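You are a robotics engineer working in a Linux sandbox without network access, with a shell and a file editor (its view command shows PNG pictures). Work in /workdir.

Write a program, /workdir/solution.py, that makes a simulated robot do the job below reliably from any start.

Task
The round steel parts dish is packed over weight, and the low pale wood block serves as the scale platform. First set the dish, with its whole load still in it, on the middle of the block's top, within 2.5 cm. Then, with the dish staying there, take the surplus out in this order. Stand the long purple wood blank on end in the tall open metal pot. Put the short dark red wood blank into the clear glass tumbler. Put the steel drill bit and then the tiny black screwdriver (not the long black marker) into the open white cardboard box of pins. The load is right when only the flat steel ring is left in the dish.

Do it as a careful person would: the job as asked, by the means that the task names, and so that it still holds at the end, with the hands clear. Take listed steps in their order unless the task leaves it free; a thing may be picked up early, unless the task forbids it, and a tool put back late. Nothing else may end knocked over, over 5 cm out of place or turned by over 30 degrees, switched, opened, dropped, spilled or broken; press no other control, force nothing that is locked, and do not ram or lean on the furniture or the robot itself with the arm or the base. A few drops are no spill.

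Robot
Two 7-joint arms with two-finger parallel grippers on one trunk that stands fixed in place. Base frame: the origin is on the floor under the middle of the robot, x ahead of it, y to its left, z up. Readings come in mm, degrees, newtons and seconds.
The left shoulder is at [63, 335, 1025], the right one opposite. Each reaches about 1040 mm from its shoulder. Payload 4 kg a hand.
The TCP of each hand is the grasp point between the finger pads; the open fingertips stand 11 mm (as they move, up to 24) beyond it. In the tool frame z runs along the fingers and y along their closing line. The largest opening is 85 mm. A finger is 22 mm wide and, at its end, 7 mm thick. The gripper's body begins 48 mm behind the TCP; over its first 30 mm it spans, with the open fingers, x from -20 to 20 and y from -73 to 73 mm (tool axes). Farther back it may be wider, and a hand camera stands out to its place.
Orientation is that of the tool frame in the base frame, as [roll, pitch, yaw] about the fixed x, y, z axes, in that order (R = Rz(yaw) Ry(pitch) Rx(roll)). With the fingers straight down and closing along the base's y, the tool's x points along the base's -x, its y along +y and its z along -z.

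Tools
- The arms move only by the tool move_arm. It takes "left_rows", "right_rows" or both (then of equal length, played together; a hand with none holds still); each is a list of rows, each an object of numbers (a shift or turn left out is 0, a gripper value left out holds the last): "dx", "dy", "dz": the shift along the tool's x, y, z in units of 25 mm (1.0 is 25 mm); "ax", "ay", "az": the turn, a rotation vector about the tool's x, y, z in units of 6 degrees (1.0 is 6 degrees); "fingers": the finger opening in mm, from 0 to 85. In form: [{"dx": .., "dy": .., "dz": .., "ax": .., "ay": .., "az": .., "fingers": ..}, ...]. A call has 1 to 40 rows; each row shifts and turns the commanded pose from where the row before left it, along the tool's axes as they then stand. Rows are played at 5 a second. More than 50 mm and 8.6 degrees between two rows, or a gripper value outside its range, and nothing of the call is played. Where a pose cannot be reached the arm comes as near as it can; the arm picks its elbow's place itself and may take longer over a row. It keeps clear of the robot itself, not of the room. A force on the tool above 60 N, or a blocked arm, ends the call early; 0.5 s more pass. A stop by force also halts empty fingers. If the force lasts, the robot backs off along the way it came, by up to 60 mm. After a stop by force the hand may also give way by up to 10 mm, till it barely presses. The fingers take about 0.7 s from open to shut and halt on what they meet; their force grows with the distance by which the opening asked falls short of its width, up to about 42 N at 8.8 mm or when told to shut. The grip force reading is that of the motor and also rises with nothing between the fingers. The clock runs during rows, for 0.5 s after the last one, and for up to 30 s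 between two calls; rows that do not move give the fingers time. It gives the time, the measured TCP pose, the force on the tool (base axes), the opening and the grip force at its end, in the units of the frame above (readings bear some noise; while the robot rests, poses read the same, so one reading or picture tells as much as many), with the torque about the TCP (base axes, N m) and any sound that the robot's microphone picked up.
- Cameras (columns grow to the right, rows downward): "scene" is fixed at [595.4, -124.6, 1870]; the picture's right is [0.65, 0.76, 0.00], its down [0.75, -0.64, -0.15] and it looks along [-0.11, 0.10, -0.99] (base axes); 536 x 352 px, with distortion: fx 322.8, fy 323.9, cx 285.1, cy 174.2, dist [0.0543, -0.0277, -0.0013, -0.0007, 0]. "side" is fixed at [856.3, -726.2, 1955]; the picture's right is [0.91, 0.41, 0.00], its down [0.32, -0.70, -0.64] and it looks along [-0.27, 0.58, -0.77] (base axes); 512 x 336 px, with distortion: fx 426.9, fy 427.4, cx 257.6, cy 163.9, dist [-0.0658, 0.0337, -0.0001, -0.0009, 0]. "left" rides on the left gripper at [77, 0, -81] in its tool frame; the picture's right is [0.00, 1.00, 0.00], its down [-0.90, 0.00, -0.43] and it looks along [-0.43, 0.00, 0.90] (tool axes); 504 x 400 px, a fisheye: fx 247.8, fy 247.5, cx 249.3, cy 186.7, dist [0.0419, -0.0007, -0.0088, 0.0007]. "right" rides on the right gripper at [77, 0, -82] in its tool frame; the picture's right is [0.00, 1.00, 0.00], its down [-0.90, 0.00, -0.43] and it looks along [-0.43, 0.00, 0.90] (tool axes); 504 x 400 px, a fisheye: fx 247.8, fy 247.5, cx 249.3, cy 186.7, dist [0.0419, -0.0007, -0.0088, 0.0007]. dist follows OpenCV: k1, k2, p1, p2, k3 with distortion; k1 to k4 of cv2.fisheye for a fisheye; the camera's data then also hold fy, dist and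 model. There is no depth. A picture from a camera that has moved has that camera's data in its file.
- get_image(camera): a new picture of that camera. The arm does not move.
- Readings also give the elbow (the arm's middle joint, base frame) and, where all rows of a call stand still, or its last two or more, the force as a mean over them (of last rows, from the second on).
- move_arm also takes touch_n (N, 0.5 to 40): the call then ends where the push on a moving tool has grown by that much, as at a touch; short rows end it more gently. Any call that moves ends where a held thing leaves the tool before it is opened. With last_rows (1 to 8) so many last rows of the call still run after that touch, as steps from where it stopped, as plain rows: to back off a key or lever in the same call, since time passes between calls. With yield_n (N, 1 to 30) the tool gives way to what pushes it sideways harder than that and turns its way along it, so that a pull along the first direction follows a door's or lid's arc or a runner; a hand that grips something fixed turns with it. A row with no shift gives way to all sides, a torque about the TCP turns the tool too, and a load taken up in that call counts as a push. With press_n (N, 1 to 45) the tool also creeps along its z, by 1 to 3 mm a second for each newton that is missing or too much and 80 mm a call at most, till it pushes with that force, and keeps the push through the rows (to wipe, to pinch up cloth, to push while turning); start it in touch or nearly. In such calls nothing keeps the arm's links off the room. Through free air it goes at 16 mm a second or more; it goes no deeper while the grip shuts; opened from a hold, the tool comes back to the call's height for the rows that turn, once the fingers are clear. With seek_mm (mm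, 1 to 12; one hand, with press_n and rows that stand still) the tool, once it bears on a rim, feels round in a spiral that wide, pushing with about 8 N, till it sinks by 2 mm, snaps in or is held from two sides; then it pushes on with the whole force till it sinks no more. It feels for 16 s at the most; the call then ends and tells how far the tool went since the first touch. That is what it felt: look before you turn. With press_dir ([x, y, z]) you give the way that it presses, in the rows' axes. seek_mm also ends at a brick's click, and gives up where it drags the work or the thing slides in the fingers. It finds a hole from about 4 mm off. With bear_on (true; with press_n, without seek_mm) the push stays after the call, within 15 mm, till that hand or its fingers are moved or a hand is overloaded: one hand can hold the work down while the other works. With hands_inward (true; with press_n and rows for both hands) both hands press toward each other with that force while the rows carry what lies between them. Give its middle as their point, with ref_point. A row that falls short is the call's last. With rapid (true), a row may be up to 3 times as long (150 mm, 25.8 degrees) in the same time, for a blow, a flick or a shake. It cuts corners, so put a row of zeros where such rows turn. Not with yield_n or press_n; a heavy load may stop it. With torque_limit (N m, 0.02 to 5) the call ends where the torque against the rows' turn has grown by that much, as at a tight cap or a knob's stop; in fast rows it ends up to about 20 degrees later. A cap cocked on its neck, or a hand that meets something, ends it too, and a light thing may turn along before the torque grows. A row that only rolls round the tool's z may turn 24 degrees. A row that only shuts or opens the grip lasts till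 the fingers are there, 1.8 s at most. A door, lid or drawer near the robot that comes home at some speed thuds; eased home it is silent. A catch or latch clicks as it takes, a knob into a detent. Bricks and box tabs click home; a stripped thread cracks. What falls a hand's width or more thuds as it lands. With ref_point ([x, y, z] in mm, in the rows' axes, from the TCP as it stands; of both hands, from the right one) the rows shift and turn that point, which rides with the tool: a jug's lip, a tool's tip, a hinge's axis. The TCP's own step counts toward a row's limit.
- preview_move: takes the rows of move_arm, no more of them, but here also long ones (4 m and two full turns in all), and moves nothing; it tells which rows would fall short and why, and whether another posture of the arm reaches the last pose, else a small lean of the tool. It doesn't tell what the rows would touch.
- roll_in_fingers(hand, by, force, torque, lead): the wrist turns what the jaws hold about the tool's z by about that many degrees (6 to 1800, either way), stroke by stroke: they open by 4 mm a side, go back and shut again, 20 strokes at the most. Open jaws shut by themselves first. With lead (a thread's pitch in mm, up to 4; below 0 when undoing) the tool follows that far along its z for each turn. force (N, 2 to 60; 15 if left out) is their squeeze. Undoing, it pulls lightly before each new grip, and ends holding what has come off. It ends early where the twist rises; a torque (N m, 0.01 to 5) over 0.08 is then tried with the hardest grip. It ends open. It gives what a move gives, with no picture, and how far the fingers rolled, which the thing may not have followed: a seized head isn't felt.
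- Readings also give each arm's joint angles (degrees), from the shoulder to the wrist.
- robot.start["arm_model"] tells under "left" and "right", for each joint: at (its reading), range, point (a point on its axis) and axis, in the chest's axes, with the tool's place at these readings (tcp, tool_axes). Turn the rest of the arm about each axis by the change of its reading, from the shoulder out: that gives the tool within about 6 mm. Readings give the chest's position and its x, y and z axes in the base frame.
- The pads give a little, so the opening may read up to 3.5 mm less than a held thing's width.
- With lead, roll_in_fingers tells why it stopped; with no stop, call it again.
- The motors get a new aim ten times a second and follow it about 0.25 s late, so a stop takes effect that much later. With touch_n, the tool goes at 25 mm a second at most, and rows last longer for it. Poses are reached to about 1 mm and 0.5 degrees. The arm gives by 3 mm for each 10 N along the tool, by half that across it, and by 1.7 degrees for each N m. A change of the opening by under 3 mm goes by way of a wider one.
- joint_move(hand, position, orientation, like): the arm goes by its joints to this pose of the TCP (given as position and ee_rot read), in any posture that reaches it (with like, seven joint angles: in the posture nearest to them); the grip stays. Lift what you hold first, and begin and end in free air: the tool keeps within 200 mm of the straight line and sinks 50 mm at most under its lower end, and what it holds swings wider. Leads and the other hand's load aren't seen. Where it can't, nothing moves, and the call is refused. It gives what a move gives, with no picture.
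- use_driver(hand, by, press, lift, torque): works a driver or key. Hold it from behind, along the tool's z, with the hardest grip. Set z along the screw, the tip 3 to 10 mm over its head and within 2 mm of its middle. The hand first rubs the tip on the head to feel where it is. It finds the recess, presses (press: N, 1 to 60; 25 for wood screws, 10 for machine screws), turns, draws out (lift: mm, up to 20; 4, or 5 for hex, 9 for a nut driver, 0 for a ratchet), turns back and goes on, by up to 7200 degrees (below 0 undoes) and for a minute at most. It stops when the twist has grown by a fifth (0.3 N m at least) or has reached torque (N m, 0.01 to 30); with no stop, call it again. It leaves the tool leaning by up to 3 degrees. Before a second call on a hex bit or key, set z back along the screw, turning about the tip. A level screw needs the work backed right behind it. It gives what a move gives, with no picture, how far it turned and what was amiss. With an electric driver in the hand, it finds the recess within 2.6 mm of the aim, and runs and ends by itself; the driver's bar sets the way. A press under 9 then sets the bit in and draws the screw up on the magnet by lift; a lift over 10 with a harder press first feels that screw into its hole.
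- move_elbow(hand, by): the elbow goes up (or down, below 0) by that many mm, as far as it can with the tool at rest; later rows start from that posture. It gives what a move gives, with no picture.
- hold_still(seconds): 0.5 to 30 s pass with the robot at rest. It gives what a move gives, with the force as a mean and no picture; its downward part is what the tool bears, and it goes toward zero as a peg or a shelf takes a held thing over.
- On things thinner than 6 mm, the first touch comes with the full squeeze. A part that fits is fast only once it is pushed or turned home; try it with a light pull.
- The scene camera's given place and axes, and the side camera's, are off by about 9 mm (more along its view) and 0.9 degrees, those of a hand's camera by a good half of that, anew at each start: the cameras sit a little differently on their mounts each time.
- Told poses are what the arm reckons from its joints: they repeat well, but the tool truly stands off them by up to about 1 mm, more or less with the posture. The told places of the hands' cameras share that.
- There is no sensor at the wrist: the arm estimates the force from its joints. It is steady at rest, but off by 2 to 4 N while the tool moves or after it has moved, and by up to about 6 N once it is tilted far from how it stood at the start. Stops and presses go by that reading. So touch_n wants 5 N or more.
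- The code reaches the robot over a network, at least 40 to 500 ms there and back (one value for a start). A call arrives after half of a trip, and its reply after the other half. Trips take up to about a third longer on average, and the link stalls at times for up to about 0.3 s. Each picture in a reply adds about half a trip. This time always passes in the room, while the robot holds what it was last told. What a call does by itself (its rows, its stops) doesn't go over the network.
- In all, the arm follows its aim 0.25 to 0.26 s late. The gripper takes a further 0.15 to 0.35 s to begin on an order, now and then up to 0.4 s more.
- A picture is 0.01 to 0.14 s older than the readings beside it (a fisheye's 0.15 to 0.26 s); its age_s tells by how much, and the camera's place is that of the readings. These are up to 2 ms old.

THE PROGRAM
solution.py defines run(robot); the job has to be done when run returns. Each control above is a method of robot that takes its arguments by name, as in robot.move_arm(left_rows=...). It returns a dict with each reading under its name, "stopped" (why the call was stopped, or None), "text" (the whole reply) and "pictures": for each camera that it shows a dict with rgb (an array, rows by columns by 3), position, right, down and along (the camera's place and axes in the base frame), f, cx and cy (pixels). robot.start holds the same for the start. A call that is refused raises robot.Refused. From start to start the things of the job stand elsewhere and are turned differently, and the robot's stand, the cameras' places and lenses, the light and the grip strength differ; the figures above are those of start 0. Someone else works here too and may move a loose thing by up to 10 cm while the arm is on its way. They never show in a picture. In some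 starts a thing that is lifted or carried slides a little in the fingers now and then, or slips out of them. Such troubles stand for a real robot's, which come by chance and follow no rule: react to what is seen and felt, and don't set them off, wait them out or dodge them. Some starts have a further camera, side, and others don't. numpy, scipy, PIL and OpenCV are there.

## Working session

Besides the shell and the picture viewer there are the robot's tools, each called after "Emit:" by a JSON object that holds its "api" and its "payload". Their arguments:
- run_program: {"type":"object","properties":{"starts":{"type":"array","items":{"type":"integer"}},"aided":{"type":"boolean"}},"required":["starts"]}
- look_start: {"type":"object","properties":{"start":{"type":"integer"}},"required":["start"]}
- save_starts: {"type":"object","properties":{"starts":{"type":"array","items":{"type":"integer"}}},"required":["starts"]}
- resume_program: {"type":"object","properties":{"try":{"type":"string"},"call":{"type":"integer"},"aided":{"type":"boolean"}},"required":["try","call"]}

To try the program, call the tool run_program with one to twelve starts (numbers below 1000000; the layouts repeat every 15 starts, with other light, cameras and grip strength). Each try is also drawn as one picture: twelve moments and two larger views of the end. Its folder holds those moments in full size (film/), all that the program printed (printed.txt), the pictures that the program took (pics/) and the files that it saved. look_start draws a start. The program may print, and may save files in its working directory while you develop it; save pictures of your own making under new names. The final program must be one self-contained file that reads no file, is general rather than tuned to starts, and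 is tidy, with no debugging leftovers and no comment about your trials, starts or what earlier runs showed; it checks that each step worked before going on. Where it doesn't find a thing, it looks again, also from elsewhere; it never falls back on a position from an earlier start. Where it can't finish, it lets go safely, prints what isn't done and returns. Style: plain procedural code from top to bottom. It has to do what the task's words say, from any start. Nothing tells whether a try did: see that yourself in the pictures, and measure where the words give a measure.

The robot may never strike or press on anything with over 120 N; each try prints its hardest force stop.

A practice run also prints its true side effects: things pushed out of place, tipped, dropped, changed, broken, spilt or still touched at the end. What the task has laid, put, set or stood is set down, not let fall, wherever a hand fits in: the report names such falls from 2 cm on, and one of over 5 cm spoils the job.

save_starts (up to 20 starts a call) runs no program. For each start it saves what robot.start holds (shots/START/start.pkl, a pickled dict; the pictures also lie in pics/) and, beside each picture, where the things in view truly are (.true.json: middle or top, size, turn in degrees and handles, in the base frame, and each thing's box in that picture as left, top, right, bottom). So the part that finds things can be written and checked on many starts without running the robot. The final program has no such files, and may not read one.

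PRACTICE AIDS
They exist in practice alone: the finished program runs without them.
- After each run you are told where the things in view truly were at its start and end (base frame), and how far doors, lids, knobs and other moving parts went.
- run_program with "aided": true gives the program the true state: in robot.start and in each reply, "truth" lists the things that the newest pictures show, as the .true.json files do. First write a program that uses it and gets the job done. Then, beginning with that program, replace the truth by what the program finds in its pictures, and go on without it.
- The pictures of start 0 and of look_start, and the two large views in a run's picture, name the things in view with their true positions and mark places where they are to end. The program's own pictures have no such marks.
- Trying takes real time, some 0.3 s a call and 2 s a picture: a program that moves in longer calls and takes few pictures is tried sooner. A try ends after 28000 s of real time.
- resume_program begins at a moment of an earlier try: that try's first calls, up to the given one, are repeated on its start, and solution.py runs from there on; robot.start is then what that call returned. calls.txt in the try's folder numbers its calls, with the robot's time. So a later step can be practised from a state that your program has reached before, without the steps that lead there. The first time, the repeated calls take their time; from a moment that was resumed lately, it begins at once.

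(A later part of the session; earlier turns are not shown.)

Emit:
{"api": "run_program", "payload": {"starts": [0,1,2,3,4,5,6,7,8,9,10,11], "aided": true}}

```text
start 0: the program ran to its end; ended at 120 s after 81 calls; force stops 0; side effects: none; picture: runs/026_start0/film.png
truly, at the start (base frame, mm): steel parts dish middle [662.0, 170.0, 921.0], turned -90.0 degrees; low wood block middle [526.0, -184.0, 922.0], turned 122.0 degrees; purple wood blank middle [662.0, 169.0, 936.0], turned -90.0 degrees; tin pot middle [666.0, -72.0, 950.0], turned 108.0 degrees; red hardwood blank middle [692.0, 177.0, 924.0], turned -91.0 degrees; tumbler middle [538.0, -325.0, 946.0], turned 100.0 degrees; 20 mm Forstner bit middle [656.0, 148.0, 922.0], turned -109.0 degrees; box of panel pins middle [508.0, 47.0, 926.0], turned -102.0 degrees; mini screwdriver middle [662.0, 207.0, 918.0], turned -87.0 degrees
truly, at the end (base frame, mm): steel parts dish middle [526.0, -184.0, 966.0], turned -86.0 degrees; low wood block middle [526.0, -184.0, 922.0], turned 122.0 degrees; purple wood blank middle [522.0, -185.0, 982.0], turned -75.0 degrees; tin pot middle [666.0, -72.0, 950.0], turned 108.0 degrees; red hardwood blank middle [567.0, -174.0, 969.0], turned -77.0 degrees; tumbler middle [538.0, -325.0, 946.0], turned 100.0 degrees; 20 mm Forstner bit middle [524.0, -198.0, 967.0], turned 47.0 degrees; box of panel pins middle [508.0, 47.0, 926.0], turned -102.0 degrees; mini screwdriver middle [525.0, -144.0, 963.0], turned -85.0 degrees; black marker middle [596.0, -483.0, 906.0], turned -167.0 degrees; black marker cap middle [582.0, -424.0, 907.0], turned -167.0 degrees; wax tin lid middle [632.0, 400.0, 931.0], turned -90.0 degrees;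 wax tin middle [632.0, 400.0, 916.0], turned -90.0 degrees; cotton rag middle [645.0, 608.0, 901.0], its own corners [[532.0, 697.0, 901.0], [554.0, 501.0, 901.0], [751.0, 522.0, 901.0], [730.0, 718.0, 901.0]], 100% lying open; opener plate middle [533.0, -163.0, 960.0], turned -80.0 degrees
truly, parts that move: top tool unit drawer slides from 0 (shut) to 475 (open) mm: 0 at the start, 0 to 0 on the way, 0 at the end
shallow {'n': 0, 'd': 19.0, 'skip': True}
Not done: purple to pot; red to tumbler; bit to box; screwdriver to box

start 1: the program ran to its end; ended at 150 s after 86 calls; force stops 0; side effects: none; picture: runs/026_start1/film.png
truly, at the start (base frame, mm): steel parts dish middle [612.0, 170.0, 921.0], turned -90.0 degrees; low wood block middle [646.0, -51.0, 922.0], turned 99.0 degrees; purple wood blank middle [612.0, 169.0, 936.0], turned -90.0 degrees; tin pot middle [829.0, 223.0, 950.0], turned 80.0 degrees; red hardwood blank middle [642.0, 177.0, 924.0], turned -91.0 degrees; tumbler middle [583.0, -301.0, 946.0], turned -175.0 degrees; 20 mm Forstner bit middle [606.0, 148.0, 922.0], turned -109.0 degrees; box of panel pins middle [463.0, 202.0, 926.0], turned -77.0 degrees; mini screwdriver middle [612.0, 207.0, 918.0], turned -87.0 degrees; opener plate middle [612.0, 170.0, 915.0], turned -91.0 degrees; wax tin lid middle [582.0, 400.0, 931.0], turned -90.0 degrees
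truly, at the end (base frame, mm): steel parts dish middle [647.0, -53.0, 966.0], turned -87.0 degrees; low wood block middle [646.0, -51.0, 922.0], turned 99.0 degrees; purple wood blank middle [647.0, -54.0, 981.0], turned -87.0 degrees; tin pot middle [829.0, 223.0, 950.0], turned 80.0 degrees; red hardwood blank middle [677.0, -44.0, 969.0], turned -88.0 degrees; tumbler middle [583.0, -301.0, 946.0], turned -175.0 degrees; 20 mm Forstner bit middle [642.0, -76.0, 967.0], turned -106.0 degrees; box of panel pins middle [463.0, 202.0, 926.0], turned -77.0 degrees; mini screwdriver middle [645.0, -17.0, 963.0], turned -84.0 degrees; black marker middle [546.0, -482.0, 906.0], turned -167.0 degrees; wax tin lid middle [582.0, 400.0, 931.0], turned -90.0 degrees; black marker cap middle [532.0, -424.0, 907.0], turned -167.0 degrees; wax tin middle [582.0, 400.0, 916.0], turned -90.0 degrees; cotton rag middle [595.0, 608.0, 901.0], its own corners [[482.0, 697.0, 901.0], [504.0, 501.0, 901.0], [701.0, 522.0, 901.0], [680.0, 718.0, 901.0]], 100% lying open
truly, parts that move: right finish cupboard door turns from 0 (shut) to 108 (open) degrees: 0 at the start, 0 to 0 on the way, 0 at the end; top tool unit drawer slides from 0 (shut) to 475 (open) mm: 0 at the start, 0 to 0 on the way, 0 at the end
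shallow {'n': 0, 'd': 17.0, 'skip': False}
Not done: purple to pot; red to tumbler; bit to box; screwdriver to box

start 2: the program ran to its end; ended at 255 s after 147 calls; force stops 0; side effects: block was pushed out of place; picture: runs/026_start2/film.png
truly, at the start (base frame, mm): steel parts dish middle [612.0, 120.0, 921.0], turned -90.0 degrees; low wood block middle [674.0, -199.0, 922.0], turned 174.0 degrees; purple wood blank middle [612.0, 119.0, 936.0], turned -90.0 degrees; tin pot middle [873.0, -188.0, 950.0], turned 22.0 degrees; red hardwood blank middle [642.0, 127.0, 924.0], turned -91.0 degrees; tumbler middle [517.0, -235.0, 946.0], turned -103.0 degrees; 20 mm Forstner bit middle [606.0, 98.0, 922.0], turned -109.0 degrees; box of panel pins middle [472.0, -101.0, 926.0], turned 4.0 degrees; mini screwdriver middle [612.0, 157.0, 918.0], turned -87.0 degrees; opener plate middle [612.0, 120.0, 915.0], turned -91.0 degrees; wax tin lid middle [582.0, 350.0, 931.0], turned -90.0 degrees; wax tin middle [582.0, 350.0, 916.0], turned -90.0 degrees
truly, at the end (base frame, mm): steel parts dish middle [633.0, -254.0, 935.0], turned -56.0 degrees; low wood block middle [637.0, -351.0, 922.0], turned 172.0 degrees; purple wood blank middle [643.0, -239.0, 948.0], turned -40.0 degrees; tin pot middle [873.0, -188.0, 950.0], turned 22.0 degrees; red hardwood blank middle [664.0, -224.0, 925.0], turned -42.0 degrees; tumbler middle [517.0, -235.0, 946.0], turned -103.0 degrees; 20 mm Forstner bit middle [640.0, -249.0, 933.0], turned -125.0 degrees; box of panel pins middle [472.0, -101.0, 926.0], turned 4.0 degrees; mini screwdriver middle [611.0, -221.0, 920.0], turned 54.0 degrees; black marker cap middle [532.0, -474.0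, 907.0], turned -167.0 degrees; black marker middle [546.0, -532.0, 906.0], turned -167.0 degrees; wax tin lid middle [582.0, 350.0, 931.0], turned -90.0 degrees; cotton rag middle [595.0, 558.0, 901.0], its own corners [[482.0, 647.0, 901.0], [504.0, 451.0, 901.0], [701.0, 472.0, 901.0], [680.0, 668.0, 901.0]], 100% lying open; wax tin middle [582.0, 350.0, 916.0], turned -90.0 degrees; opener plate middle [628.0, -234.0, 921.0], turned -56.0 degrees
shallow {'n': 0, 'd': 19.0, 'skip': True}
Not done: dish to block; purple to pot; red to tumbler; bit to box; screwdriver to box

start 3: the program ran to its end; ended at 110 s after 58 calls; force stops 0; side effects: screw box was pushed out of place; picture: runs/026_start3/film.png
truly, at the start (base frame, mm): steel parts dish middle [662.0, 120.0, 921.0], turned -90.0 degrees; low wood block middle [672.0, -270.0, 922.0], turned 139.0 degrees; purple wood blank middle [662.0, 119.0, 936.0], turned -90.0 degrees; tin pot middle [938.0, -80.0, 950.0], turned 67.0 degrees; red hardwood blank middle [692.0, 127.0, 924.0], turned -91.0 degrees; tumbler middle [521.0, -194.0, 946.0], turned 8.0 degrees; 20 mm Forstner bit middle [656.0, 98.0, 922.0], turned -109.0 degrees; box of panel pins middle [732.0, -90.0, 926.0], turned -51.0 degrees; mini screwdriver middle [662.0, 157.0, 918.0], turned -87.0 degrees; cotton rag middle [645.0, 558.0, 901.0], its own corners [[532.0, 647.0, 901.0], [554.0, 451.0, 901.0], [751.0, 472.0, 901.0], [730.0, 668.0, 901.0]], 100% lying open
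truly, at the end (base frame, mm): steel parts dish middle [673.0, -267.0, 966.0], turned -85.0 degrees; low wood block middle [708.0, -255.0, 922.0], turned 142.0 degrees; purple wood blank middle [681.0, -266.0, 985.0], turned -81.0 degrees; tin pot middle [938.0, -80.0, 950.0], turned 67.0 degrees; red hardwood blank middle [715.0, -253.0, 969.0], turned -71.0 degrees; tumbler middle [521.0, -194.0, 946.0], turned 8.0 degrees; 20 mm Forstner bit middle [688.0, -273.0, 967.0], turned -107.0 degrees; box of panel pins middle [779.0, -202.0, 926.0], turned -46.0 degrees; mini screwdriver middle [671.0, -225.0, 963.0], turned -86.0 degrees; black marker cap middle [582.0, -474.0, 907.0], turned -167.0 degrees; black marker middle [596.0, -533.0, 906.0], turned -167.0 degrees; wax tin lid middle [632.0, 350.0, 931.0], turned -90.0 degrees; cotton rag middle [645.0, 558.0, 901.0], its own corners [[532.0, 647.0, 901.0], [554.0, 451.0, 901.0], [751.0, 472.0, 901.0], [730.0, 668.0, 901.0]], 100% lying open; wax tin middle [632.0, 350.0, 916.0], turned -90.0 degrees; opener plate middle [682.0, -246.0, 960.0], turned -71.0 degrees
truly, parts that move: right finish cupboard door turns from 0 (shut) to 108 (open) degrees: 0 at the start, 0 to 0 on the way, 0 at the end; top tool unit drawer slides from 0 (shut) to 475 (open) mm: 0 at the start, 0 to 0 on the way, 0 at the end
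shallow {'n': 0, 'd': 17.0, 'skip': True}
Not done: purple to pot; red to tumbler; bit to box; screwdriver to box

start 4: the program ran to its end; ended at 93 s after 57 calls; force stops 0; side effects: none; picture: runs/026_start4/film.png
truly, at the start (base frame, mm): steel parts dish middle [662.0, 170.0, 921.0], turned -90.0 degrees; low wood block middle [616.0, -8.0, 922.0], turned 158.0 degrees; purple wood blank middle [662.0, 169.0, 936.0], turned -90.0 degrees; tin pot middle [943.0, 31.0, 950.0], turned -146.0 degrees; red hardwood blank middle [692.0, 177.0, 924.0], turned -91.0 degrees; tumbler middle [543.0, -249.0, 946.0], turned -124.0 degrees; 20 mm Forstner bit middle [656.0, 148.0, 922.0], turned -109.0 degrees; box of panel pins middle [509.0, 202.0, 926.0], turned 77.0 degrees; mini screwdriver middle [662.0, 207.0, 918.0], turned -87.0 degrees; wax tin lid middle [632.0, 400.0, 931.0], turned -90.0 degrees; wax tin middle [632.0, 400.0, 916.0], turned -90.0 degrees; opener plate middle [662.0, 170.0, 915.0], turned -91.0 degrees
truly, at the end (base frame, mm): steel parts dish middle [616.0, -8.0, 966.0], turned -86.0 degrees; low wood block middle [617.0, -7.0, 922.0], turned 158.0 degrees; purple wood blank middle [617.0, -8.0, 981.0], turned -85.0 degrees; tin pot middle [943.0, 31.0, 950.0], turned -146.0 degrees; red hardwood blank middle [646.0, 4.0, 969.0], turned -86.0 degrees; tumbler middle [543.0, -249.0, 946.0], turned -124.0 degrees; 20 mm Forstner bit middle [613.0, -29.0, 967.0], turned -104.0 degrees; box of panel pins middle [509.0, 202.0, 926.0], turned 77.0 degrees; mini screwdriver middle [614.0, 30.0, 963.0], turned -81.0 degrees; black marker middle [596.0, -482.0, 906.0], turned -167.0 degrees; black marker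 cap middle [582.0, -424.0, 907.0], turned -167.0 degrees; wax tin lid middle [632.0, 400.0, 931.0], turned -90.0 degrees; wax tin middle [632.0, 400.0, 916.0], turned -90.0 degrees; cotton rag middle [645.0, 608.0, 901.0], its own corners [[532.0, 697.0, 901.0], [554.0, 501.0, 901.0], [751.0, 522.0, 901.0], [729.0, 718.0, 901.0]], 100% lying open
truly, parts that move: top tool unit drawer slides from 0 (shut) to 475 (open) mm: 0 at the start, 0 to 0 on the way, 0 at the end
shallow {'n': 0, 'd': 15.0, 'skip': True}
Not done: purple to pot; red to tumbler; bit to box; screwdriver to box

start 5: the program ran to its end; ended at 141 s after 86 calls; force stops 0; side effects: none; picture: runs/026_start5/film.png
truly, at the start (base frame, mm): steel parts dish middle [612.0, 120.0, 921.0], turned -90.0 degrees; low wood block middle [491.0, -180.0, 922.0], turned 89.0 degrees; purple wood blank middle [612.0, 119.0, 936.0], turned -90.0 degrees; tin pot middle [896.0, 82.0, 950.0], turned -166.0 degrees; red hardwood blank middle [642.0, 127.0, 924.0], turned -91.0 degrees; tumbler middle [677.0, -228.0, 946.0], turned 2.0 degrees; 20 mm Forstner bit middle [606.0, 98.0, 922.0], turned -109.0 degrees; box of panel pins middle [549.0, -59.0, 926.0], turned 67.0 degrees; mini screwdriver middle [612.0, 157.0, 918.0], turned -87.0 degrees; opener plate middle [612.0, 120.0, 915.0], turned -91.0 degrees; wax tin lid middle [582.0, 350.0, 931.0], turned -90.0 degrees; wax tin middle [582.0, 350.0, 916.0], turned -90.0 degrees
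truly, at the end (base frame, mm): steel parts dish middle [490.0, -181.0, 966.0], turned -90.0 degrees; low wood block middle [492.0, -180.0, 922.0], turned 89.0 degrees; purple wood blank middle [491.0, -182.0, 981.0], turned -90.0 degrees; tin pot middle [896.0, 82.0, 950.0], turned -166.0 degrees; red hardwood blank middle [521.0, -174.0, 969.0], turned -92.0 degrees; tumbler middle [677.0, -228.0, 946.0], turned 2.0 degrees; 20 mm Forstner bit middle [485.0, -203.0, 967.0], turned -109.0 degrees; box of panel pins middle [549.0, -59.0, 926.0], turned 67.0 degrees; mini screwdriver middle [491.0, -145.0, 963.0], turned -88.0 degrees; black marker cap middle [532.0, -474.0, 907.0], turned -167.0 degrees; black marker middle [546.0, -532.0, 906.0], turned -167.0 degrees; wax tin lid middle [582.0, 350.0, 931.0], turned -90.0 degrees; cotton rag middle [595.0, 558.0, 901.0], its own corners [[482.0, 647.0, 901.0], [504.0, 451.0, 901.0], [701.0, 472.0, 901.0], [680.0, 668.0, 901.0]], 100% lying open; wax tin middle [582.0, 350.0, 916.0], turned -90.0 degrees; opener plate middle [490.0, -181.0, 960.0], turned -91.0 degrees
shallow {'n': 0, 'd': 15.0, 'skip': False}
Not done: purple to pot; red to tumbler; bit to box; screwdriver to box

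start 6: the program ran to its end; ended at 138 s after 86 calls; force stops 0; side effects: none; picture: runs/026_start6/film.png
truly, at the start (base frame, mm): steel parts dish middle [662.0, 170.0, 921.0], turned -90.0 degrees; low wood block middle [551.0, -130.0, 922.0], turned 126.0 degrees; purple wood blank middle [662.0, 169.0, 936.0], turned -90.0 degrees; tin pot middle [845.0, -130.0, 950.0], turned 117.0 degrees; red hardwood blank middle [692.0, 177.0, 924.0], turned -91.0 degrees; tumbler middle [518.0, -318.0, 946.0], turned -161.0 degrees; 20 mm Forstner bit middle [656.0, 148.0, 922.0], turned -109.0 degrees; box of panel pins middle [629.0, 33.0, 926.0], turned 10.0 degrees; mini screwdriver middle [662.0, 207.0, 918.0], turned -87.0 degrees; opener plate middle [662.0, 170.0, 915.0], turned -91.0 degrees
truly, at the end (base frame, mm): steel parts dish middle [548.0, -130.0, 966.0], turned -86.0 degrees; low wood block middle [551.0, -130.0, 922.0], turned 126.0 degrees; purple wood blank middle [548.0, -130.0, 981.0], turned -85.0 degrees; tin pot middle [845.0, -130.0, 950.0], turned 117.0 degrees; red hardwood blank middle [577.0, -118.0, 969.0], turned -85.0 degrees; tumbler middle [518.0, -318.0, 946.0], turned -161.0 degrees; 20 mm Forstner bit middle [544.0, -152.0, 967.0], turned -104.0 degrees; box of panel pins middle [629.0, 33.0, 926.0], turned 10.0 degrees; mini screwdriver middle [544.0, -92.0, 963.0], turned -80.0 degrees; black marker middle [596.0, -483.0, 906.0], turned -167.0 degrees; black marker cap middle [582.0, -424.0, 907.0], turned -167.0 degrees; cotton rag middle [645.0, 608.0, 901.0], its own corners [[532.0, 697.0, 901.0], [554.0, 501.0, 901.0], [751.0, 522.0, 901.0], [730.0, 718.0, 901.0]], 100% lying open
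truly, parts that move: top tool unit drawer slides from 0 (shut) to 475 (open) mm: 0 at the start, 0 to 0 on the way, 0 at the end
shallow {'n': 0, 'd': 17.0, 'skip': False}
Not done: purple to pot; red to tumbler; bit to box; screwdriver to box

start 7: the program ran to its end; ended at 99 s after 58 calls; force stops 0; side effects: screw box was pushed out of place; picture: runs/026_start7/film.png
truly, at the start (base frame, mm): steel parts dish middle [662.0, 170.0, 921.0], turned -90.0 degrees; low wood block middle [526.0, -83.0, 922.0], turned 115.0 degrees; purple wood blank middle [662.0, 169.0, 936.0], turned -90.0 degrees; tin pot middle [914.0, -12.0, 950.0], turned 90.0 degrees; red hardwood blank middle [692.0, 177.0, 924.0], turned -91.0 degrees; tumbler middle [699.0, -202.0, 946.0], turned 159.0 degrees; 20 mm Forstner bit middle [656.0, 148.0, 922.0], turned -109.0 degrees; box of panel pins middle [633.0, -8.0, 926.0], turned 92.0 degrees; mini screwdriver middle [662.0, 207.0, 918.0], turned -87.0 degrees
truly, at the end (base frame, mm): steel parts dish middle [523.0, -75.0, 966.0], turned -84.0 degrees; low wood block middle [528.0, -80.0, 922.0], turned 111.0 degrees; purple wood blank middle [540.0, -72.0, 988.0], turned -76.0 degrees; tin pot middle [914.0, -12.0, 950.0], turned 90.0 degrees; red hardwood blank middle [565.0, -61.0, 969.0], turned -73.0 degrees; tumbler middle [699.0, -202.0, 946.0], turned 159.0 degrees; 20 mm Forstner bit middle [543.0, -77.0, 968.0], turned 37.0 degrees; box of panel pins middle [614.0, -107.0, 926.0], turned 92.0 degrees; mini screwdriver middle [522.0, -33.0, 963.0], turned -86.0 degrees; black marker middle [596.0, -482.0, 906.0], turned -167.0 degrees; black marker cap middle [582.0, -424.0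, 907.0], turned -167.0 degrees; wax tin lid middle [632.0, 400.0, 931.0], turned -90.0 degrees; wax tin middle [632.0, 400.0, 916.0], turned -90.0 degrees; cotton rag middle [645.0, 608.0, 901.0], its own corners [[532.0, 697.0, 901.0], [554.0, 501.0, 901.0], [751.0, 522.0, 901.0], [729.0, 718.0, 901.0]], 100% lying open
truly, parts that move: top tool unit drawer slides from 0 (shut) to 475 (open) mm: 0 at the start, 0 to 0 on the way, 0 at the end
shallow {'n': 0, 'd': 17.0, 'skip': True}
Not done: purple to pot; red to tumbler; bit to box; screwdriver to box

start 8: the program ran to its end; ended at 147 s after 86 calls; force stops 0; side effects: none; picture: runs/026_start8/film.png
truly, at the start (base frame, mm): steel parts dish middle [662.0, 170.0, 921.0], turned -90.0 degrees; low wood block middle [566.0, -111.0, 922.0], turned -107.0 degrees; purple wood blank middle [662.0, 169.0, 936.0], turned -90.0 degrees; tin pot middle [908.0, 221.0, 950.0], turned -105.0 degrees; red hardwood blank middle [692.0, 177.0, 924.0], turned -91.0 degrees; tumbler middle [699.0, -124.0, 946.0], turned 21.0 degrees; 20 mm Forstner bit middle [656.0, 148.0, 922.0], turned -109.0 degrees; box of panel pins middle [570.0, 25.0, 926.0], turned 167.0 degrees; mini screwdriver middle [662.0, 207.0, 918.0], turned -87.0 degrees; wax tin lid middle [632.0, 400.0, 931.0], turned -90.0 degrees; wax tin middle [632.0, 400.0, 916.0], turned -90.0 degrees; opener plate middle [662.0, 170.0, 915.0], turned -91.0 degrees
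truly, at the end (base frame, mm): steel parts dish middle [565.0, -111.0, 966.0], turned -86.0 degrees; low wood block middle [566.0, -111.0, 922.0], turned -107.0 degrees; purple wood blank middle [565.0, -112.0, 981.0], turned -85.0 degrees; tin pot middle [908.0, 221.0, 950.0], turned -105.0 degrees; red hardwood blank middle [596.0, -101.0, 969.0], turned -87.0 degrees; tumbler middle [699.0, -124.0, 946.0], turned 21.0 degrees; 20 mm Forstner bit middle [561.0, -133.0, 967.0], turned -105.0 degrees; box of panel pins middle [570.0, 25.0, 926.0], turned 167.0 degrees; mini screwdriver middle [563.0, -75.0, 963.0], turned -83.0 degrees; black marker middle [596.0, -482.0, 906.0], turned -167.0 degrees; black marker cap middle [582.0, -424.0, 907.0], turned -167.0 degrees; wax tin lid middle [632.0, 400.0, 931.0], turned -90.0 degrees; wax tin middle [632.0, 400.0, 916.0], turned -90.0 degrees; cotton rag middle [645.0, 608.0, 901.0], its own corners [[532.0, 697.0, 901.0], [554.0, 501.0, 901.0], [751.0, 522.0, 901.0], [729.0, 718.0, 901.0]], 100% lying open
truly, parts that move: right finish cupboard door turns from 0 (shut) to 108 (open) degrees: 0 at the start, 0 to 0 on the way, 0 at the end; top tool unit drawer slides from 0 (shut) to 475 (open) mm: 0 at the start, 0 to 0 on the way, 0 at the end
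shallow {'n': 0, 'd': 19.0, 'skip': False}
Not done: purple to pot; red to tumbler; bit to box; screwdriver to box

start 9: the program ran to its end; ended at 99 s after 57 calls; force stops 0; side effects: none; picture: runs/026_start9/film.png
truly, at the start (base frame, mm): steel parts dish middle [662.0, 170.0, 921.0], turned -90.0 degrees; low wood block middle [692.0, -94.0, 922.0], turned 69.0 degrees; purple wood blank middle [662.0, 169.0, 936.0], turned -90.0 degrees; tin pot middle [821.0, 21.0, 950.0], turned -17.0 degrees; red hardwood blank middle [692.0, 177.0, 924.0], turned -91.0 degrees; tumbler middle [692.0, -444.0, 946.0], turned -17.0 degrees; 20 mm Forstner bit middle [656.0, 148.0, 922.0], turned -109.0 degrees; box of panel pins middle [539.0, 13.0, 926.0], turned 131.0 degrees; mini screwdriver middle [662.0, 207.0, 918.0], turned -87.0 degrees; opener plate middle [662.0, 170.0, 915.0], turned -91.0 degrees
truly, at the end (base frame, mm): steel parts dish middle [690.0, -96.0, 966.0], turned -86.0 degrees; low wood block middle [692.0, -94.0, 922.0], turned 69.0 degrees; purple wood blank middle [690.0, -97.0, 981.0], turned -85.0 degrees; tin pot middle [821.0, 21.0, 950.0], turned -17.0 degrees; red hardwood blank middle [719.0, -85.0, 969.0], turned -86.0 degrees; tumbler middle [692.0, -444.0, 946.0], turned -17.0 degrees; 20 mm Forstner bit middle [685.0, -118.0, 967.0], turned -104.0 degrees; box of panel pins middle [539.0, 13.0, 926.0], turned 131.0 degrees; mini screwdriver middle [686.0, -59.0, 963.0], turned -81.0 degrees; black marker middle [596.0, -483.0, 906.0], turned -167.0 degrees; black marker cap middle [582.0, -424.0, 907.0], turned -167.0 degrees; wax tin lid middle [632.0, 400.0, 931.0], turned -90.0 degrees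; wax tin middle [632.0, 400.0, 916.0], turned -90.0 degrees; cotton rag middle [645.0, 608.0, 901.0], its own corners [[532.0, 697.0, 901.0], [554.0, 501.0, 901.0], [751.0, 522.0, 901.0], [730.0, 718.0, 901.0]], 100% lying open
truly, parts that move: top tool unit drawer slides from 0 (shut) to 475 (open) mm: 0 at the start, 0 to 0 on the way, 0 at the end
shallow {'n': 0, 'd': 12.0, 'skip': True}
Not done: purple to pot; red to tumbler; bit to box; screwdriver to box

start 10: the program ran to its end; ended at 154 s after 86 calls; force stops 0; side effects: none; picture: runs/026_start10/film.png
truly, at the start (base frame, mm): steel parts dish middle [662.0, 170.0, 921.0], turned -90.0 degrees; low wood block middle [681.0, -183.0, 922.0], turned -96.0 degrees; purple wood blank middle [662.0, 169.0, 936.0], turned -90.0 degrees; tin pot middle [778.0, -89.0, 950.0], turned 93.0 degrees; red hardwood blank middle [692.0, 177.0, 924.0], turned -91.0 degrees; tumbler middle [702.0, -363.0, 946.0], turned 147.0 degrees; 20 mm Forstner bit middle [656.0, 148.0, 922.0], turned -109.0 degrees; box of panel pins middle [547.0, 7.0, 926.0], turned 155.0 degrees; mini screwdriver middle [662.0, 207.0, 918.0], turned -87.0 degrees
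truly, at the end (base frame, mm): steel parts dish middle [682.0, -185.0, 966.0], turned -92.0 degrees; low wood block middle [681.0, -183.0, 922.0], turned -97.0 degrees; purple wood blank middle [682.0, -185.0, 981.0], turned -91.0 degrees; tin pot middle [778.0, -89.0, 950.0], turned 93.0 degrees; red hardwood blank middle [714.0, -178.0, 969.0], turned -92.0 degrees; tumbler middle [702.0, -363.0, 946.0], turned 147.0 degrees; 20 mm Forstner bit middle [676.0, -206.0, 967.0], turned -111.0 degrees; box of panel pins middle [547.0, 7.0, 926.0], turned 155.0 degrees; mini screwdriver middle [683.0, -148.0, 963.0], turned -89.0 degrees; black marker middle [596.0, -483.0, 906.0], turned -167.0 degrees; black marker cap middle [582.0, -424.0, 907.0], turned -167.0 degrees; wax tin lid middle [632.0, 400.0, 931.0], turned -90.0 degrees; wax tin middle [632.0, 400.0, 916.0], turned -90.0 degrees; cotton rag middle [645.0, 608.0, 901.0], its own corners [[532.0, 697.0, 901.0], [554.0, 501.0, 901.0], [751.0, 522.0, 901.0], [730.0, 718.0, 901.0]], 100% lying open
truly, parts that move: right finish cupboard door turns from 0 (shut) to 108 (open) degrees: 0 at the start, 0 to 0 on the way, 0 at the end; top tool unit drawer slides from 0 (shut) to 475 (open) mm: 0 at the start, 0 to 0 on the way, 0 at the end
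shallow {'n': 0, 'd': 12.0, 'skip': False}
Not done: purple to pot; red to tumbler; bit to box; screwdriver to box

start 11: the program ran to its end; ended at 88 s after 57 calls; force stops 0; side effects: none; picture: runs/026_start11/film.png
truly, at the start (base frame, mm): steel parts dish middle [612.0, 170.0, 921.0], turned -90.0 degrees; low wood block middle [567.0, -301.0, 922.0], turned -51.0 degrees; purple wood blank middle [612.0, 169.0, 936.0], turned -90.0 degrees; tin pot middle [884.0, 30.0, 950.0], turned -35.0 degrees; red hardwood blank middle [642.0, 177.0, 924.0], turned -91.0 degrees; tumbler middle [687.0, -83.0, 946.0], turned 64.0 degrees; 20 mm Forstner bit middle [606.0, 148.0, 922.0], turned -109.0 degrees; box of panel pins middle [529.0, -149.0, 926.0], turned -129.0 degrees; mini screwdriver middle [612.0, 207.0, 918.0], turned -87.0 degrees; opener plate middle [612.0, 170.0, 915.0], turned -91.0 degrees; wax tin lid middle [582.0, 400.0, 931.0], turned -90.0 degrees; wax tin middle [582.0, 400.0, 916.0], turned -90.0 degrees
truly, at the end (base frame, mm): steel parts dish middle [565.0, -302.0, 966.0], turned -91.0 degrees; low wood block middle [567.0, -301.0, 922.0], turned -51.0 degrees; purple wood blank middle [565.0, -302.0, 981.0], turned -90.0 degrees; tin pot middle [884.0, 30.0, 950.0], turned -35.0 degrees; red hardwood blank middle [595.0, -295.0, 969.0], turned -92.0 degrees; tumbler middle [687.0, -83.0, 946.0], turned 64.0 degrees; 20 mm Forstner bit middle [559.0, -323.0, 967.0], turned -110.0 degrees; box of panel pins middle [529.0, -149.0, 926.0], turned -129.0 degrees; mini screwdriver middle [565.0, -265.0, 963.0], turned -88.0 degrees; black marker middle [546.0, -482.0, 906.0], turned -167.0 degrees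; black marker cap middle [532.0, -424.0, 907.0], turned -167.0 degrees; wax tin lid middle [582.0, 400.0, 931.0], turned -90.0 degrees; wax tin middle [582.0, 400.0, 916.0], turned -90.0 degrees; opener plate middle [565.0, -302.0, 960.0], turned -92.0 degrees; cotton rag middle [595.0, 608.0, 901.0], its own corners [[482.0, 697.0, 901.0], [504.0, 501.0, 901.0], [701.0, 522.0, 901.0], [679.0, 718.0, 901.0]], 100% lying open
shallow {'n': 0, 'd': 15.0, 'skip': True}
Not done: purple to pot; red to tumbler; bit to box; screwdriver to box
```

```bash
cd /workdir && for s in 0 2 3 7 8; do echo "== $s"; sed -n '/FAULT/,$p' runs/026_start$s/log.txt | grep -v "find_outline\|find_blank\|refit" | cut -c1-200 | head -32; done
```

```text
== 0
  52.9 c35 FAULT shallow {'n': 0, 'd': 19.0, 'skip': True}
  55.9 c37 set_fingers 0 -> 4.8
  57.7 c38 INHAND dish [ -1.8 -49.1  75.9] tilt 14 w 5.3 ['do_step:dish', 'pick:dish']
  57.7 c39 pick dish right cost 14.1 w22 tilt 20>20 yaw 0.0
  59.6 c41 STOP move_arm stopped in row 5 (right hand): the held thing left the tool; the commanded pose is now the measured one [array([-0.2,  0.9, -1. ])]
  59.6 c41 INHAND dish [ -1.4 -14.1 134.2] tilt 0 w 0.0 ['inspect:block', 'travel:right']
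  59.6 c41 travel FAILED right [ 515.1 -158.4 1067.9] [ 43.2  47.1  28.   41.6 -31.9  77.9 -53.8] want (array([ 12. ,  14.1,   0. ,  89.5, -16.5,  63.7, -36.3]), array(0.))
  59.6 c41 put held dish w 0.0
  64.0 c45 has_arrived dish False true [655. 162. 921.] tilt 0 goal [ 526. -184.  922.]
  88.0 c60 lower left 0.7 force [ 0.4 -0.7 -0.6] w 22.0
  89.4 c61 MOVED red hardwood blank [695.0, 171.0, 924.0] -78.0 -> [696.0, 174.0, 925.0] -77.0 0 during move_arm ['pick:dish', 'set_fingers:right'] tcp [621.5 100.3 940.4]
  89.4 c61 set_fingers 0 -> 4.4
  91.4 c62 INHAND dish [ -2.4 -60.9  43.6] tilt 1 w 4.4 ['do_step:dish', 'pick:dish']
  91.4 c63 pick dish right cost 51.5 w22 tilt 20>20 yaw 0.0
  98.5 c67 HOLD [-1.6  0.2 -0.3] tilt 1 w 4.4
 103.2 c71 HOLD [-2.2  0.  -0.5] tilt 1 w 4.4
 106.4 c73 lower left 2.4 force [ 0.4 -1.   0.6] w 4.4
 108.6 c74 set_fingers 24 -> 24.0
 110.4 c75 put held None w 24.0
 115.4 c79 has_arrived dish True true [ 526. -184.  966.] tilt 0 goal [ 526. -184.  922.]
 115.4 c79 do_step dish True =========
 119.7 c81 END
== 2
  59.3 c35 FAULT shallow {'n': 0, 'd': 19.0, 'skip': True}
  62.6 c37 set_fingers 0 -> 3.8
  64.5 c38 INHAND dish [  2.7 -50.   74.8] tilt 14 w 4.5 ['do_step:dish', 'pick:dish']
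  64.5 c39 pick dish right cost 16.2 w22 tilt 20>20 yaw 0.0
  69.4 c41 INHAND dish [-25.3 -28.4  89.7] tilt 35 w 4.5 ['inspect:block', 'travel:right']
  70.6 c43 HOLD [ 0.  -0.7 -1.9] tilt 1 w 4.5
  75.1 c45 STOP move_arm stopped in row 13 (right hand): the held thing left the tool; the commanded pose is now the measured one [array([ 0.9, -0.4,  0.6])]
  75.1 c45 MOVED low wood block [674.0, -199.0, 922.0] 174.0 -> [638.0, -285.0, 922.0] 163.0 0 during move_arm ['hover', 'travel:right'] tcp [ 623.4 -250.7 1006.7]
  75.1 c45 INHAND dish [-25.2 -32.9  88.5] tilt 21 w 0.0 ['hover', 'travel:right']
  75.1 c45 travel FAILED right [ 622.7 -250.4 1005.9] [  6.   27.1   9.1  82.1 -22.2  59.  -32.8] want (array([  1. ,  26.6,  -0. ,  82.7, -16.7,  57.1, -37.8]), array(0.))
  75.1 c45 hover FAILED
  75.1 c45 put held dish w 0.0
  79.3 c49 has_arrived dish False true [ 648. -189.  935.] tilt 21 goal [ 638. -285.  922.]
  99.2 c61 pick dish NONE
 119.6 c73 pick dish NONE
 141.6 c85 pick dish NONE
 161.3 c97 pick dish NONE
 184.2 c109 pick dish NONE
 206.4 c121 pick dish NONE
 229.9 c133 pick dish NONE
 249.0 c143 MOVED steel parts dish [648.0, -189.0, 935.0] -65.0 -> [639.0, -225.0, 935.0] -55.0 21 during move_arm ['pick:dish', 'travel:right'] tcp [ 626.8 -279.5  996.3]
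 249.0 c143 MOVED low wood block [638.0, -285.0, 922.0] 163.0 -> [644.0, -321.0, 922.0] 172.0 0 during move_arm ['pick:dish', 'travel:right'] tcp [ 626.8 -279.5  996.3]
 249.0 c143 MOVED purple wood blank [660.0, -176.0, 948.0] -49.0 -> [650.0, -209.0, 948.0] -40.0 45 during move_arm ['pick:dish', 'travel:right'] tcp [ 626.8 -279.5  996.3]
 249.0 c143 MOVED red hardwood blank [684.0, -164.0, 925.0] -52.0 -> [670.0, -194.0, 925.0] -42.0 21 during move_arm ['pick:dish', 'travel:right'] tcp [ 626.8 -279.5  996.3]
 249.0 c143 MOVED 20 mm Forstner bit [657.0, -185.0, 933.0] -133.0 -> [647.0, -219.0, 933.0] -125.0 93 during move_arm ['pick:dish', 'travel:right'] tcp [ 626.8 -279.5  996.3]
 249.0 c143 MOVED mini screwdriver [633.0, -153.0, 920.0] 40.0 -> [618.0, -191.0, 921.0] 51.0 103 during move_arm ['pick:dish', 'travel:right'] tcp [ 626.8 -279.5  996.3]
 249.0 c143 MOVED opener plate [647.0, -169.0, 921.0] -66.0 -> [634.0, -205.0, 921.0] -56.0 21 during move_arm ['pick:dish', 'travel:right'] tcp [ 626.8 -279.5  996.3]
 250.2 c145 pick dish NONE
 250.2 c145 do_step dish False =========
 254.9 c147 MOVED steel parts dish [639.0, -225.0, 935.0] -55.0 -> [633.0, -254.0, 935.0] -56.0 21 during move_arm ['travel:right'] tcp [ 441.2 -499.9 1199.2]
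 254.9 c147 MOVED low wood block [644.0, -321.0, 922.0] 172.0 -> [637.0, -351.0, 922.0] 172.0 0 during move_arm ['travel:right'] tcp [ 441.2 -499.9 1199.2]
 254.9 c147 MOVED purple wood blank [650.0, -209.0, 948.0] -40.0 -> [643.0, -239.0, 948.0] -40.0 45 during move_arm ['travel:right'] tcp [ 441.2 -499.9 1199.2]
== 3
  68.1 c35 FAULT shallow {'n': 0, 'd': 17.0, 'skip': True}
  71.6 c37 MOVED steel parts dish [662.0, 120.0, 921.0] -90.0 -> [662.0, 123.0, 922.0] -87.0 1 during move_arm ['pick:dish', 'set_fingers:right'] tcp [595.8  81.5 956.9]
  71.6 c37 MOVED purple wood blank [662.0, 119.0, 936.0] -90.0 -> [662.0, 123.0, 937.0] -86.0 84 during move_arm ['pick:dish', 'set_fingers:right'] tcp [595.8  81.5 956.9]
  71.6 c37 MOVED red hardwood blank [692.0, 127.0, 924.0] -91.0 -> [691.0, 135.0, 925.0] -86.0 1 during move_arm ['pick:dish', 'set_fingers:right'] tcp [595.8  81.5 956.9]
  71.6 c37 MOVED 20 mm Forstner bit [656.0, 98.0, 922.0] -109.0 -> [657.0, 101.0, 923.0] -108.0 93 during move_arm ['pick:dish', 'set_fingers:right'] tcp [595.8  81.5 956.9]
  71.6 c37 MOVED mini screwdriver [662.0, 157.0, 918.0] -87.0 -> [659.0, 161.0, 919.0] -81.0 90 during move_arm ['pick:dish', 'set_fingers:right'] tcp [595.8  81.5 956.9]
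  71.6 c37 MOVED opener plate [662.0, 120.0, 915.0] -91.0 -> [661.0, 123.0, 916.0] -86.0 1 during move_arm ['pick:dish', 'set_fingers:right'] tcp [595.8  81.5 956.9]
  71.6 c37 set_fingers 0 -> 2.9
  73.6 c38 INHAND dish [ -3.2 -48.8  74.2] tilt 15 w 3.8 ['do_step:dish', 'pick:dish']
  73.6 c39 pick dish right cost 21.3 w22 tilt 20>20 yaw 0.0
  79.9 c41 MOVED box of panel pins [732.0, -90.0, 926.0] -51.0 -> [779.0, -202.0, 926.0] -46.0 0 during move_arm ['inspect:block', 'travel:right'] tcp [ 657.4 -225.2 1067.6]
  79.9 c41 MOVED battery charger [842.0, -320.0, 920.0] -90.0 -> [844.0, -323.0, 920.0] -91.0 0 during move_arm ['inspect:block', 'travel:right'] tcp [ 657.4 -225.2 1067.6]
  79.9 c41 INHAND dish [-12.8 -29.8  88.5] tilt 32 w 4.8 ['inspect:block', 'travel:right']
  81.2 c43 HOLD [-12.6  29.7  42.6] tilt 32 w 4.8
  85.8 c45 INHAND dish [ -9.6 -15.1  94.2] tilt 44 w 4.5 ['hover', 'travel:right']
  87.2 c47 HOLD [-10.1  44.1  50. ] tilt 41 w 4.5
  89.6 c48 INHAND dish [ -9.7 -11.9  94.3] tilt 46 w 4.8 ['put', 'hover']
  92.8 c49 STOP move_arm stopped in row 12 (right hand): the force on the tool changed by as much as was asked; the commanded pose now lies on the row's line, as far along as the tool got [array([ 1. 
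  92.8 c49 MOVED low wood block [672.0, -270.0, 922.0] 139.0 -> [681.0, -265.0, 922.0] 139.0 0 during move_arm ['put', 'lower'] tcp [ 604.8 -312.4 1051.3]
  92.8 c49 INHAND dish [ -8.7 -36.1  87.2] tilt 26 w 3.2 ['put', 'lower']
  92.8 c49 lower left 47.5 force [ 1.  -0.8  0. ] w 3.2
  95.6 c50 MOVED low wood block [681.0, -265.0, 922.0] 139.0 -> [708.0, -255.0, 922.0] 142.0 0 during move_arm ['put', 'lower'] tcp [ 605.5 -311.8 1003.8]
  95.6 c50 INHAND dish [ -5.7 -62.8  63.4] tilt 3 w 2.9 ['put', 'lower']
  95.6 c50 lower left 1.0 force [ 0.  -0.2  2.2] w 2.9
  97.4 c51 MOVED red hardwood blank [715.0, -254.0, 972.0] -71.0 -> [715.0, -253.0, 969.0] -71.0 0 during move_arm ['put', 'set_fingers:right'] tcp [ 605.7 -312.  1003.5]
  97.4 c51 MOVED mini screwdriver [671.0, -226.0, 966.0] -89.0 -> [671.0, -225.0, 963.0] -86.0 90 during move_arm ['put', 'set_fingers:right'] tcp [ 605.7 -312.  1003.5]
  97.4 c51 set_fingers 24 -> 24.0
  99.4 c52 put held None w 24.0
 105.1 c56 has_arrived dish True true [ 673. -267.  966.] tilt 0 goal [ 708. -255.  922.]
 105.1 c56 do_step dish True =========
 109.9 c58 END
== 7
  61.3 c35 FAULT shallow {'n': 0, 'd': 17.0, 'skip': True}
  64.4 c37 MOVED steel parts dish [662.0, 170.0, 921.0] -90.0 -> [661.0, 173.0, 922.0] -86.0 1 during move_arm ['pick:dish', 'set_fingers:right'] tcp [596.6 131.7 955.8]
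  64.4 c37 MOVED purple wood blank [662.0, 169.0, 936.0] -90.0 -> [661.0, 173.0, 937.0] -86.0 84 during move_arm ['pick:dish', 'set_fingers:right'] tcp [596.6 131.7 955.8]
  64.4 c37 MOVED red hardwood blank [692.0, 177.0, 924.0] -91.0 -> [690.0, 184.0, 925.0] -86.0 1 during move_arm ['pick:dish', 'set_fingers:right'] tcp [596.6 131.7 955.8]
  64.4 c37 MOVED 20 mm Forstner bit [656.0, 148.0, 922.0] -109.0 -> [657.0, 151.0, 922.0] -108.0 93 during move_arm ['pick:dish', 'set_fingers:right'] tcp [596.6 131.7 955.8]
  64.4 c37 MOVED mini screwdriver [662.0, 207.0, 918.0] -87.0 -> [658.0, 210.0, 919.0] -82.0 90 during move_arm ['pick:dish', 'set_fingers:right'] tcp [596.6 131.7 955.8]
  64.4 c37 MOVED opener plate [662.0, 170.0, 915.0] -91.0 -> [661.0, 173.0, 916.0] -86.0 1 during move_arm ['pick:dish', 'set_fingers:right'] tcp [596.6 131.7 955.8]
  64.4 c37 set_fingers 0 -> 2.7
  66.4 c38 INHAND dish [ 3.7 47.  73.7] tilt 15 w 4.3 ['do_step:dish', 'pick:dish']
  66.4 c39 pick dish right cost 19.9 w22 tilt 20>20 yaw 0.0
  71.8 c41 MOVED box of panel pins [633.0, -8.0, 926.0] 92.0 -> [613.0, -107.0, 926.0] 93.0 0 during move_arm ['inspect:block', 'travel:right'] tcp [ 549.9 -131.6 1068.3]
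  71.8 c41 INHAND dish [12.  28.  89.1] tilt 34 w 4.7 ['inspect:block', 'travel:right']
  72.8 c43 HOLD [  4.5 -29.7  43.3] tilt 32 w 4.7
  76.8 c45 INHAND dish [12.3 15.2 93.4] tilt 43 w 4.7 ['hover', 'travel:right']
  77.9 c47 HOLD [  5.5 -40.4  47. ] tilt 40 w 4.7
  82.1 c49 STOP move_arm stopped in row 9 (right hand): the force on the tool changed by as much as was asked; the commanded pose now lies on the row's line, as far along as the tool got [array([ 1.6,
  82.1 c49 INHAND dish [11.4 31.6 88.3] tilt 30 w 3.5 ['put', 'lower']
  82.1 c49 lower left 56.4 force [ 1.6  0.6 -0.2] w 3.5
  85.2 c50 STOP move_arm stopped in row 12 (right hand): the force on the tool changed by as much as was asked; the commanded pose now lies on the row's line, as far along as the tool got [array([1.6,
  85.2 c50 INHAND dish [ 7.1 59.6 66. ] tilt 2 w 2.7 ['put', 'lower']
  85.2 c50 lower left 8.7 force [1.6 3.3 0.4] w 2.7
  86.8 c51 MOVED purple wood blank [543.0, -73.0, 989.0] -76.0 -> [540.0, -72.0, 988.0] -76.0 53 during move_arm ['put', 'set_fingers:right'] tcp [ 459.4 -121.3 1007.7]
  86.8 c51 MOVED mini screwdriver [523.0, -33.0, 966.0] -86.0 -> [522.0, -33.0, 963.0] -86.0 90 during move_arm ['put', 'set_fingers:right'] tcp [ 459.4 -121.3 1007.7]
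  86.8 c51 set_fingers 24 -> 24.2
  88.6 c52 put held None w 24.2
  94.0 c56 has_arrived dish True true [523. -75. 966.] tilt 0 goal [528. -80. 922.]
  94.0 c56 do_step dish True =========
  99.0 c58 END
== 8
  65.4 c35 FAULT shallow {'n': 0, 'd': 19.0, 'skip': False}
  68.3 c37 set_fingers 0 -> 3.6
  70.1 c38 INHAND dish [ 3.1 49.  75.1] tilt 14 w 3.9 ['do_step:dish', 'pick:dish']
  70.1 c39 pick dish right cost 21.1 w22 tilt 20>20 yaw 0.0
  71.5 c41 HOLD [ -0.1 -11.1  35.5] tilt 13 w 3.9
  74.0 c42 INHAND dish [ 5.6 59.4 63. ] tilt 1 w 3.3 ['do_step:dish', 'lower']
  74.0 c42 lower left 0.2 force [ 0.6  1.6 -0.1] w 3.3
  75.5 c43 set_fingers 24 -> 24.0
  77.3 c44 put_back None
  82.8 c48 has_arrived dish False true [659. 169. 921.] tilt 0 goal [ 566. -111.  922.]
 113.1 c63 lower left 0.9 force [-0.3  2.1 -0.1] w 21.9
 114.7 c64 set_fingers 0 -> 2.7
 116.8 c65 INHAND dish [ 0.6 60.3 44. ] tilt 1 w 2.7 ['do_step:dish', 'pick:dish']
 116.8 c66 pick dish right cost 20.4 w22 tilt 20>20 yaw 0.0
 118.2 c68 HOLD [-0.1  0.6  0.4] tilt 1 w 2.7
 118.2 c68 put_back dish
 122.8 c70 INHAND dish [ 0.5 60.1 47.6] tilt 1 w 2.7 ['inspect:block', 'travel:right']
 124.0 c72 HOLD [-0.  -0.2  3.3] tilt 0 w 2.7
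 129.7 c76 HOLD [-0.2 -0.4  3.9] tilt 1 w 2.7
 133.0 c78 lower left 1.8 force [-2.4 -0.8 -1. ] w 2.7
 134.4 c79 set_fingers 24 -> 24.0
 136.2 c80 put held None w 24.0
 141.9 c84 has_arrived dish True true [ 565. -111.  966.] tilt 0 goal [ 566. -111.  922.]
 141.9 c84 do_step dish True =========
 147.2 c86 END
```

```bash
cd /workdir && grep -l "left the tool" runs/*/log.txt | tr '\n' ' '; echo; for f in $(grep -l "left the tool" runs/*/log.txt | grep -v "^runs/026\|^runs/015"); do echo "$f: $(grep -B3 -A1 'left the tool' $f | grep -i 'pick \|FAULT\|left the tool' | cut -c1-110 | tr '\n' '|')"; done; echo; grep -h "INHAND dish" runs/0{06,07,09,12,13,22}_*/log.txt | cut -c1-120 | awk '{print}' | head -70
```

```text
runs/010_start44/log.txt runs/010_start47/log.txt runs/015_start24/log.txt runs/026_start0/log.txt runs/026_start2/log.txt 
runs/010_start44/log.txt:   60.9 c35 pick dish right cost 21.1 w22 tilt 20>20 yaw 0.0|  63.1 c37 STOP move_arm stopped in row 8 (right hand): the held thing left the tool; the commanded pose is no|
runs/010_start47/log.txt:  242.7 c162 STOP move_arm stopped in row 16 (right hand): the held thing left the tool; the commanded pose is |

  54.4 c27 INHAND dish [  3.7 -61.2  42.6] tilt 1 w 4.5 ['do_step:dish', 'pick:dish']
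  72.6 c27 INHAND dish [  3.3 -59.9  43.6] tilt 2 w 4.4 ['do_step:dish', 'pick:dish']
  65.3 c27 INHAND dish [ -2.9 -60.5  43. ] tilt 0 w 2.8 ['do_step:dish', 'pick:dish']
  66.9 c27 INHAND dish [ 2.5 59.8 42.7] tilt 1 w 2.7 ['do_step:dish', 'pick:dish']
  65.3 c27 INHAND dish [ -2.8 -60.6  43.1] tilt 0 w 2.8 ['do_step:dish', 'pick:dish']
  70.0 c27 INHAND dish [ 3.6 60.7 42.7] tilt 1 w 3.2 ['do_step:dish', 'pick:dish']
  65.8 c27 INHAND dish [ 3.4 60.5 42.8] tilt 1 w 3.2 ['do_step:dish', 'pick:dish']
  70.5 c28 INHAND dish [ 3.4 59.8 48.9] tilt 1 w 2.8 ['inspect:right:block', 'travel:right']
  60.6 c27 INHAND dish [ 3.5 60.6 42.3] tilt 1 w 3.2 ['do_step:dish', 'pick:dish']
  69.9 c27 INHAND dish [-3.  59.8 43.7] tilt 1 w 4.0 ['do_step:dish', 'pick:dish']
  55.0 c27 INHAND dish [  2.8 -59.4  43.9] tilt 1 w 4.3 ['do_step:dish', 'pick:dish']
  59.5 c27 INHAND dish [  2.9 -60.4  42.6] tilt 1 w 4.3 ['do_step:dish', 'pick:dish']
  75.8 c27 INHAND dish [ -4.2 -59.7  43.6] tilt 1 w 3.1 ['do_step:dish', 'pick:dish']
  93.9 c35 INHAND dish [ -4.  -60.6  41.2] tilt 0 w 24.0 ['put:dish', 'set_fingers:right']
  61.4 c37 INHAND dish [ -1.8 -60.3  43.3] tilt 1 w 4.9 ['do_step:dish', 'pick:dish']
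  89.1 c50 INHAND dish [  2.6 -60.9  44.7] tilt 1 w 4.6 ['do_step:dish', 'pick:dish']
  92.6 c50 INHAND dish [ -2.8 -60.6  43.1] tilt 1 w 2.7 ['do_step:dish', 'pick:dish']
  83.7 c50 INHAND dish [ 1.5 60.  42.3] tilt 1 w 2.9 ['do_step:dish', 'pick:dish']
  59.9 c37 INHAND dish [  3.1 -60.6  43.1] tilt 1 w 4.5 ['do_step:dish', 'pick:dish']
  82.8 c50 INHAND dish [ 3.4 61.2 44.2] tilt 1 w 3.3 ['do_step:dish', 'pick:dish']
  98.5 c50 INHAND dish [  2.8 -61.5  42.4] tilt 1 w 4.9 ['do_step:dish', 'pick:dish']
  70.3 c37 INHAND dish [ -2.1 -60.7  43.6] tilt 1 w 2.7 ['do_step:dish', 'pick:dish']
  89.8 c50 INHAND dish [ 1.6 60.3 42.1] tilt 1 w 2.9 ['do_step:dish', 'pick:dish']
  66.7 c37 INHAND dish [  3.1 -60.4  43.3] tilt 1 w 4.5 ['do_step:dish', 'pick:dish']
  51.6 c37 INHAND dish [  4.  -61.1  42.5] tilt 0 w 4.3 ['do_step:dish', 'pick:dish']
  62.6 c37 INHAND dish [ 5.2 59.7 44.3] tilt 1 w 3.6 ['do_step:dish', 'pick:dish']
  65.3 c37 INHAND dish [ 2.9 61.  43.7] tilt 1 w 2.7 ['do_step:dish', 'pick:dish']
  71.4 c37 INHAND dish [ -4.5 -59.3  43.7] tilt 1 w 3.2 ['do_step:dish', 'pick:dish']grep: runs/006_*/log.txt: No such file or directory
```

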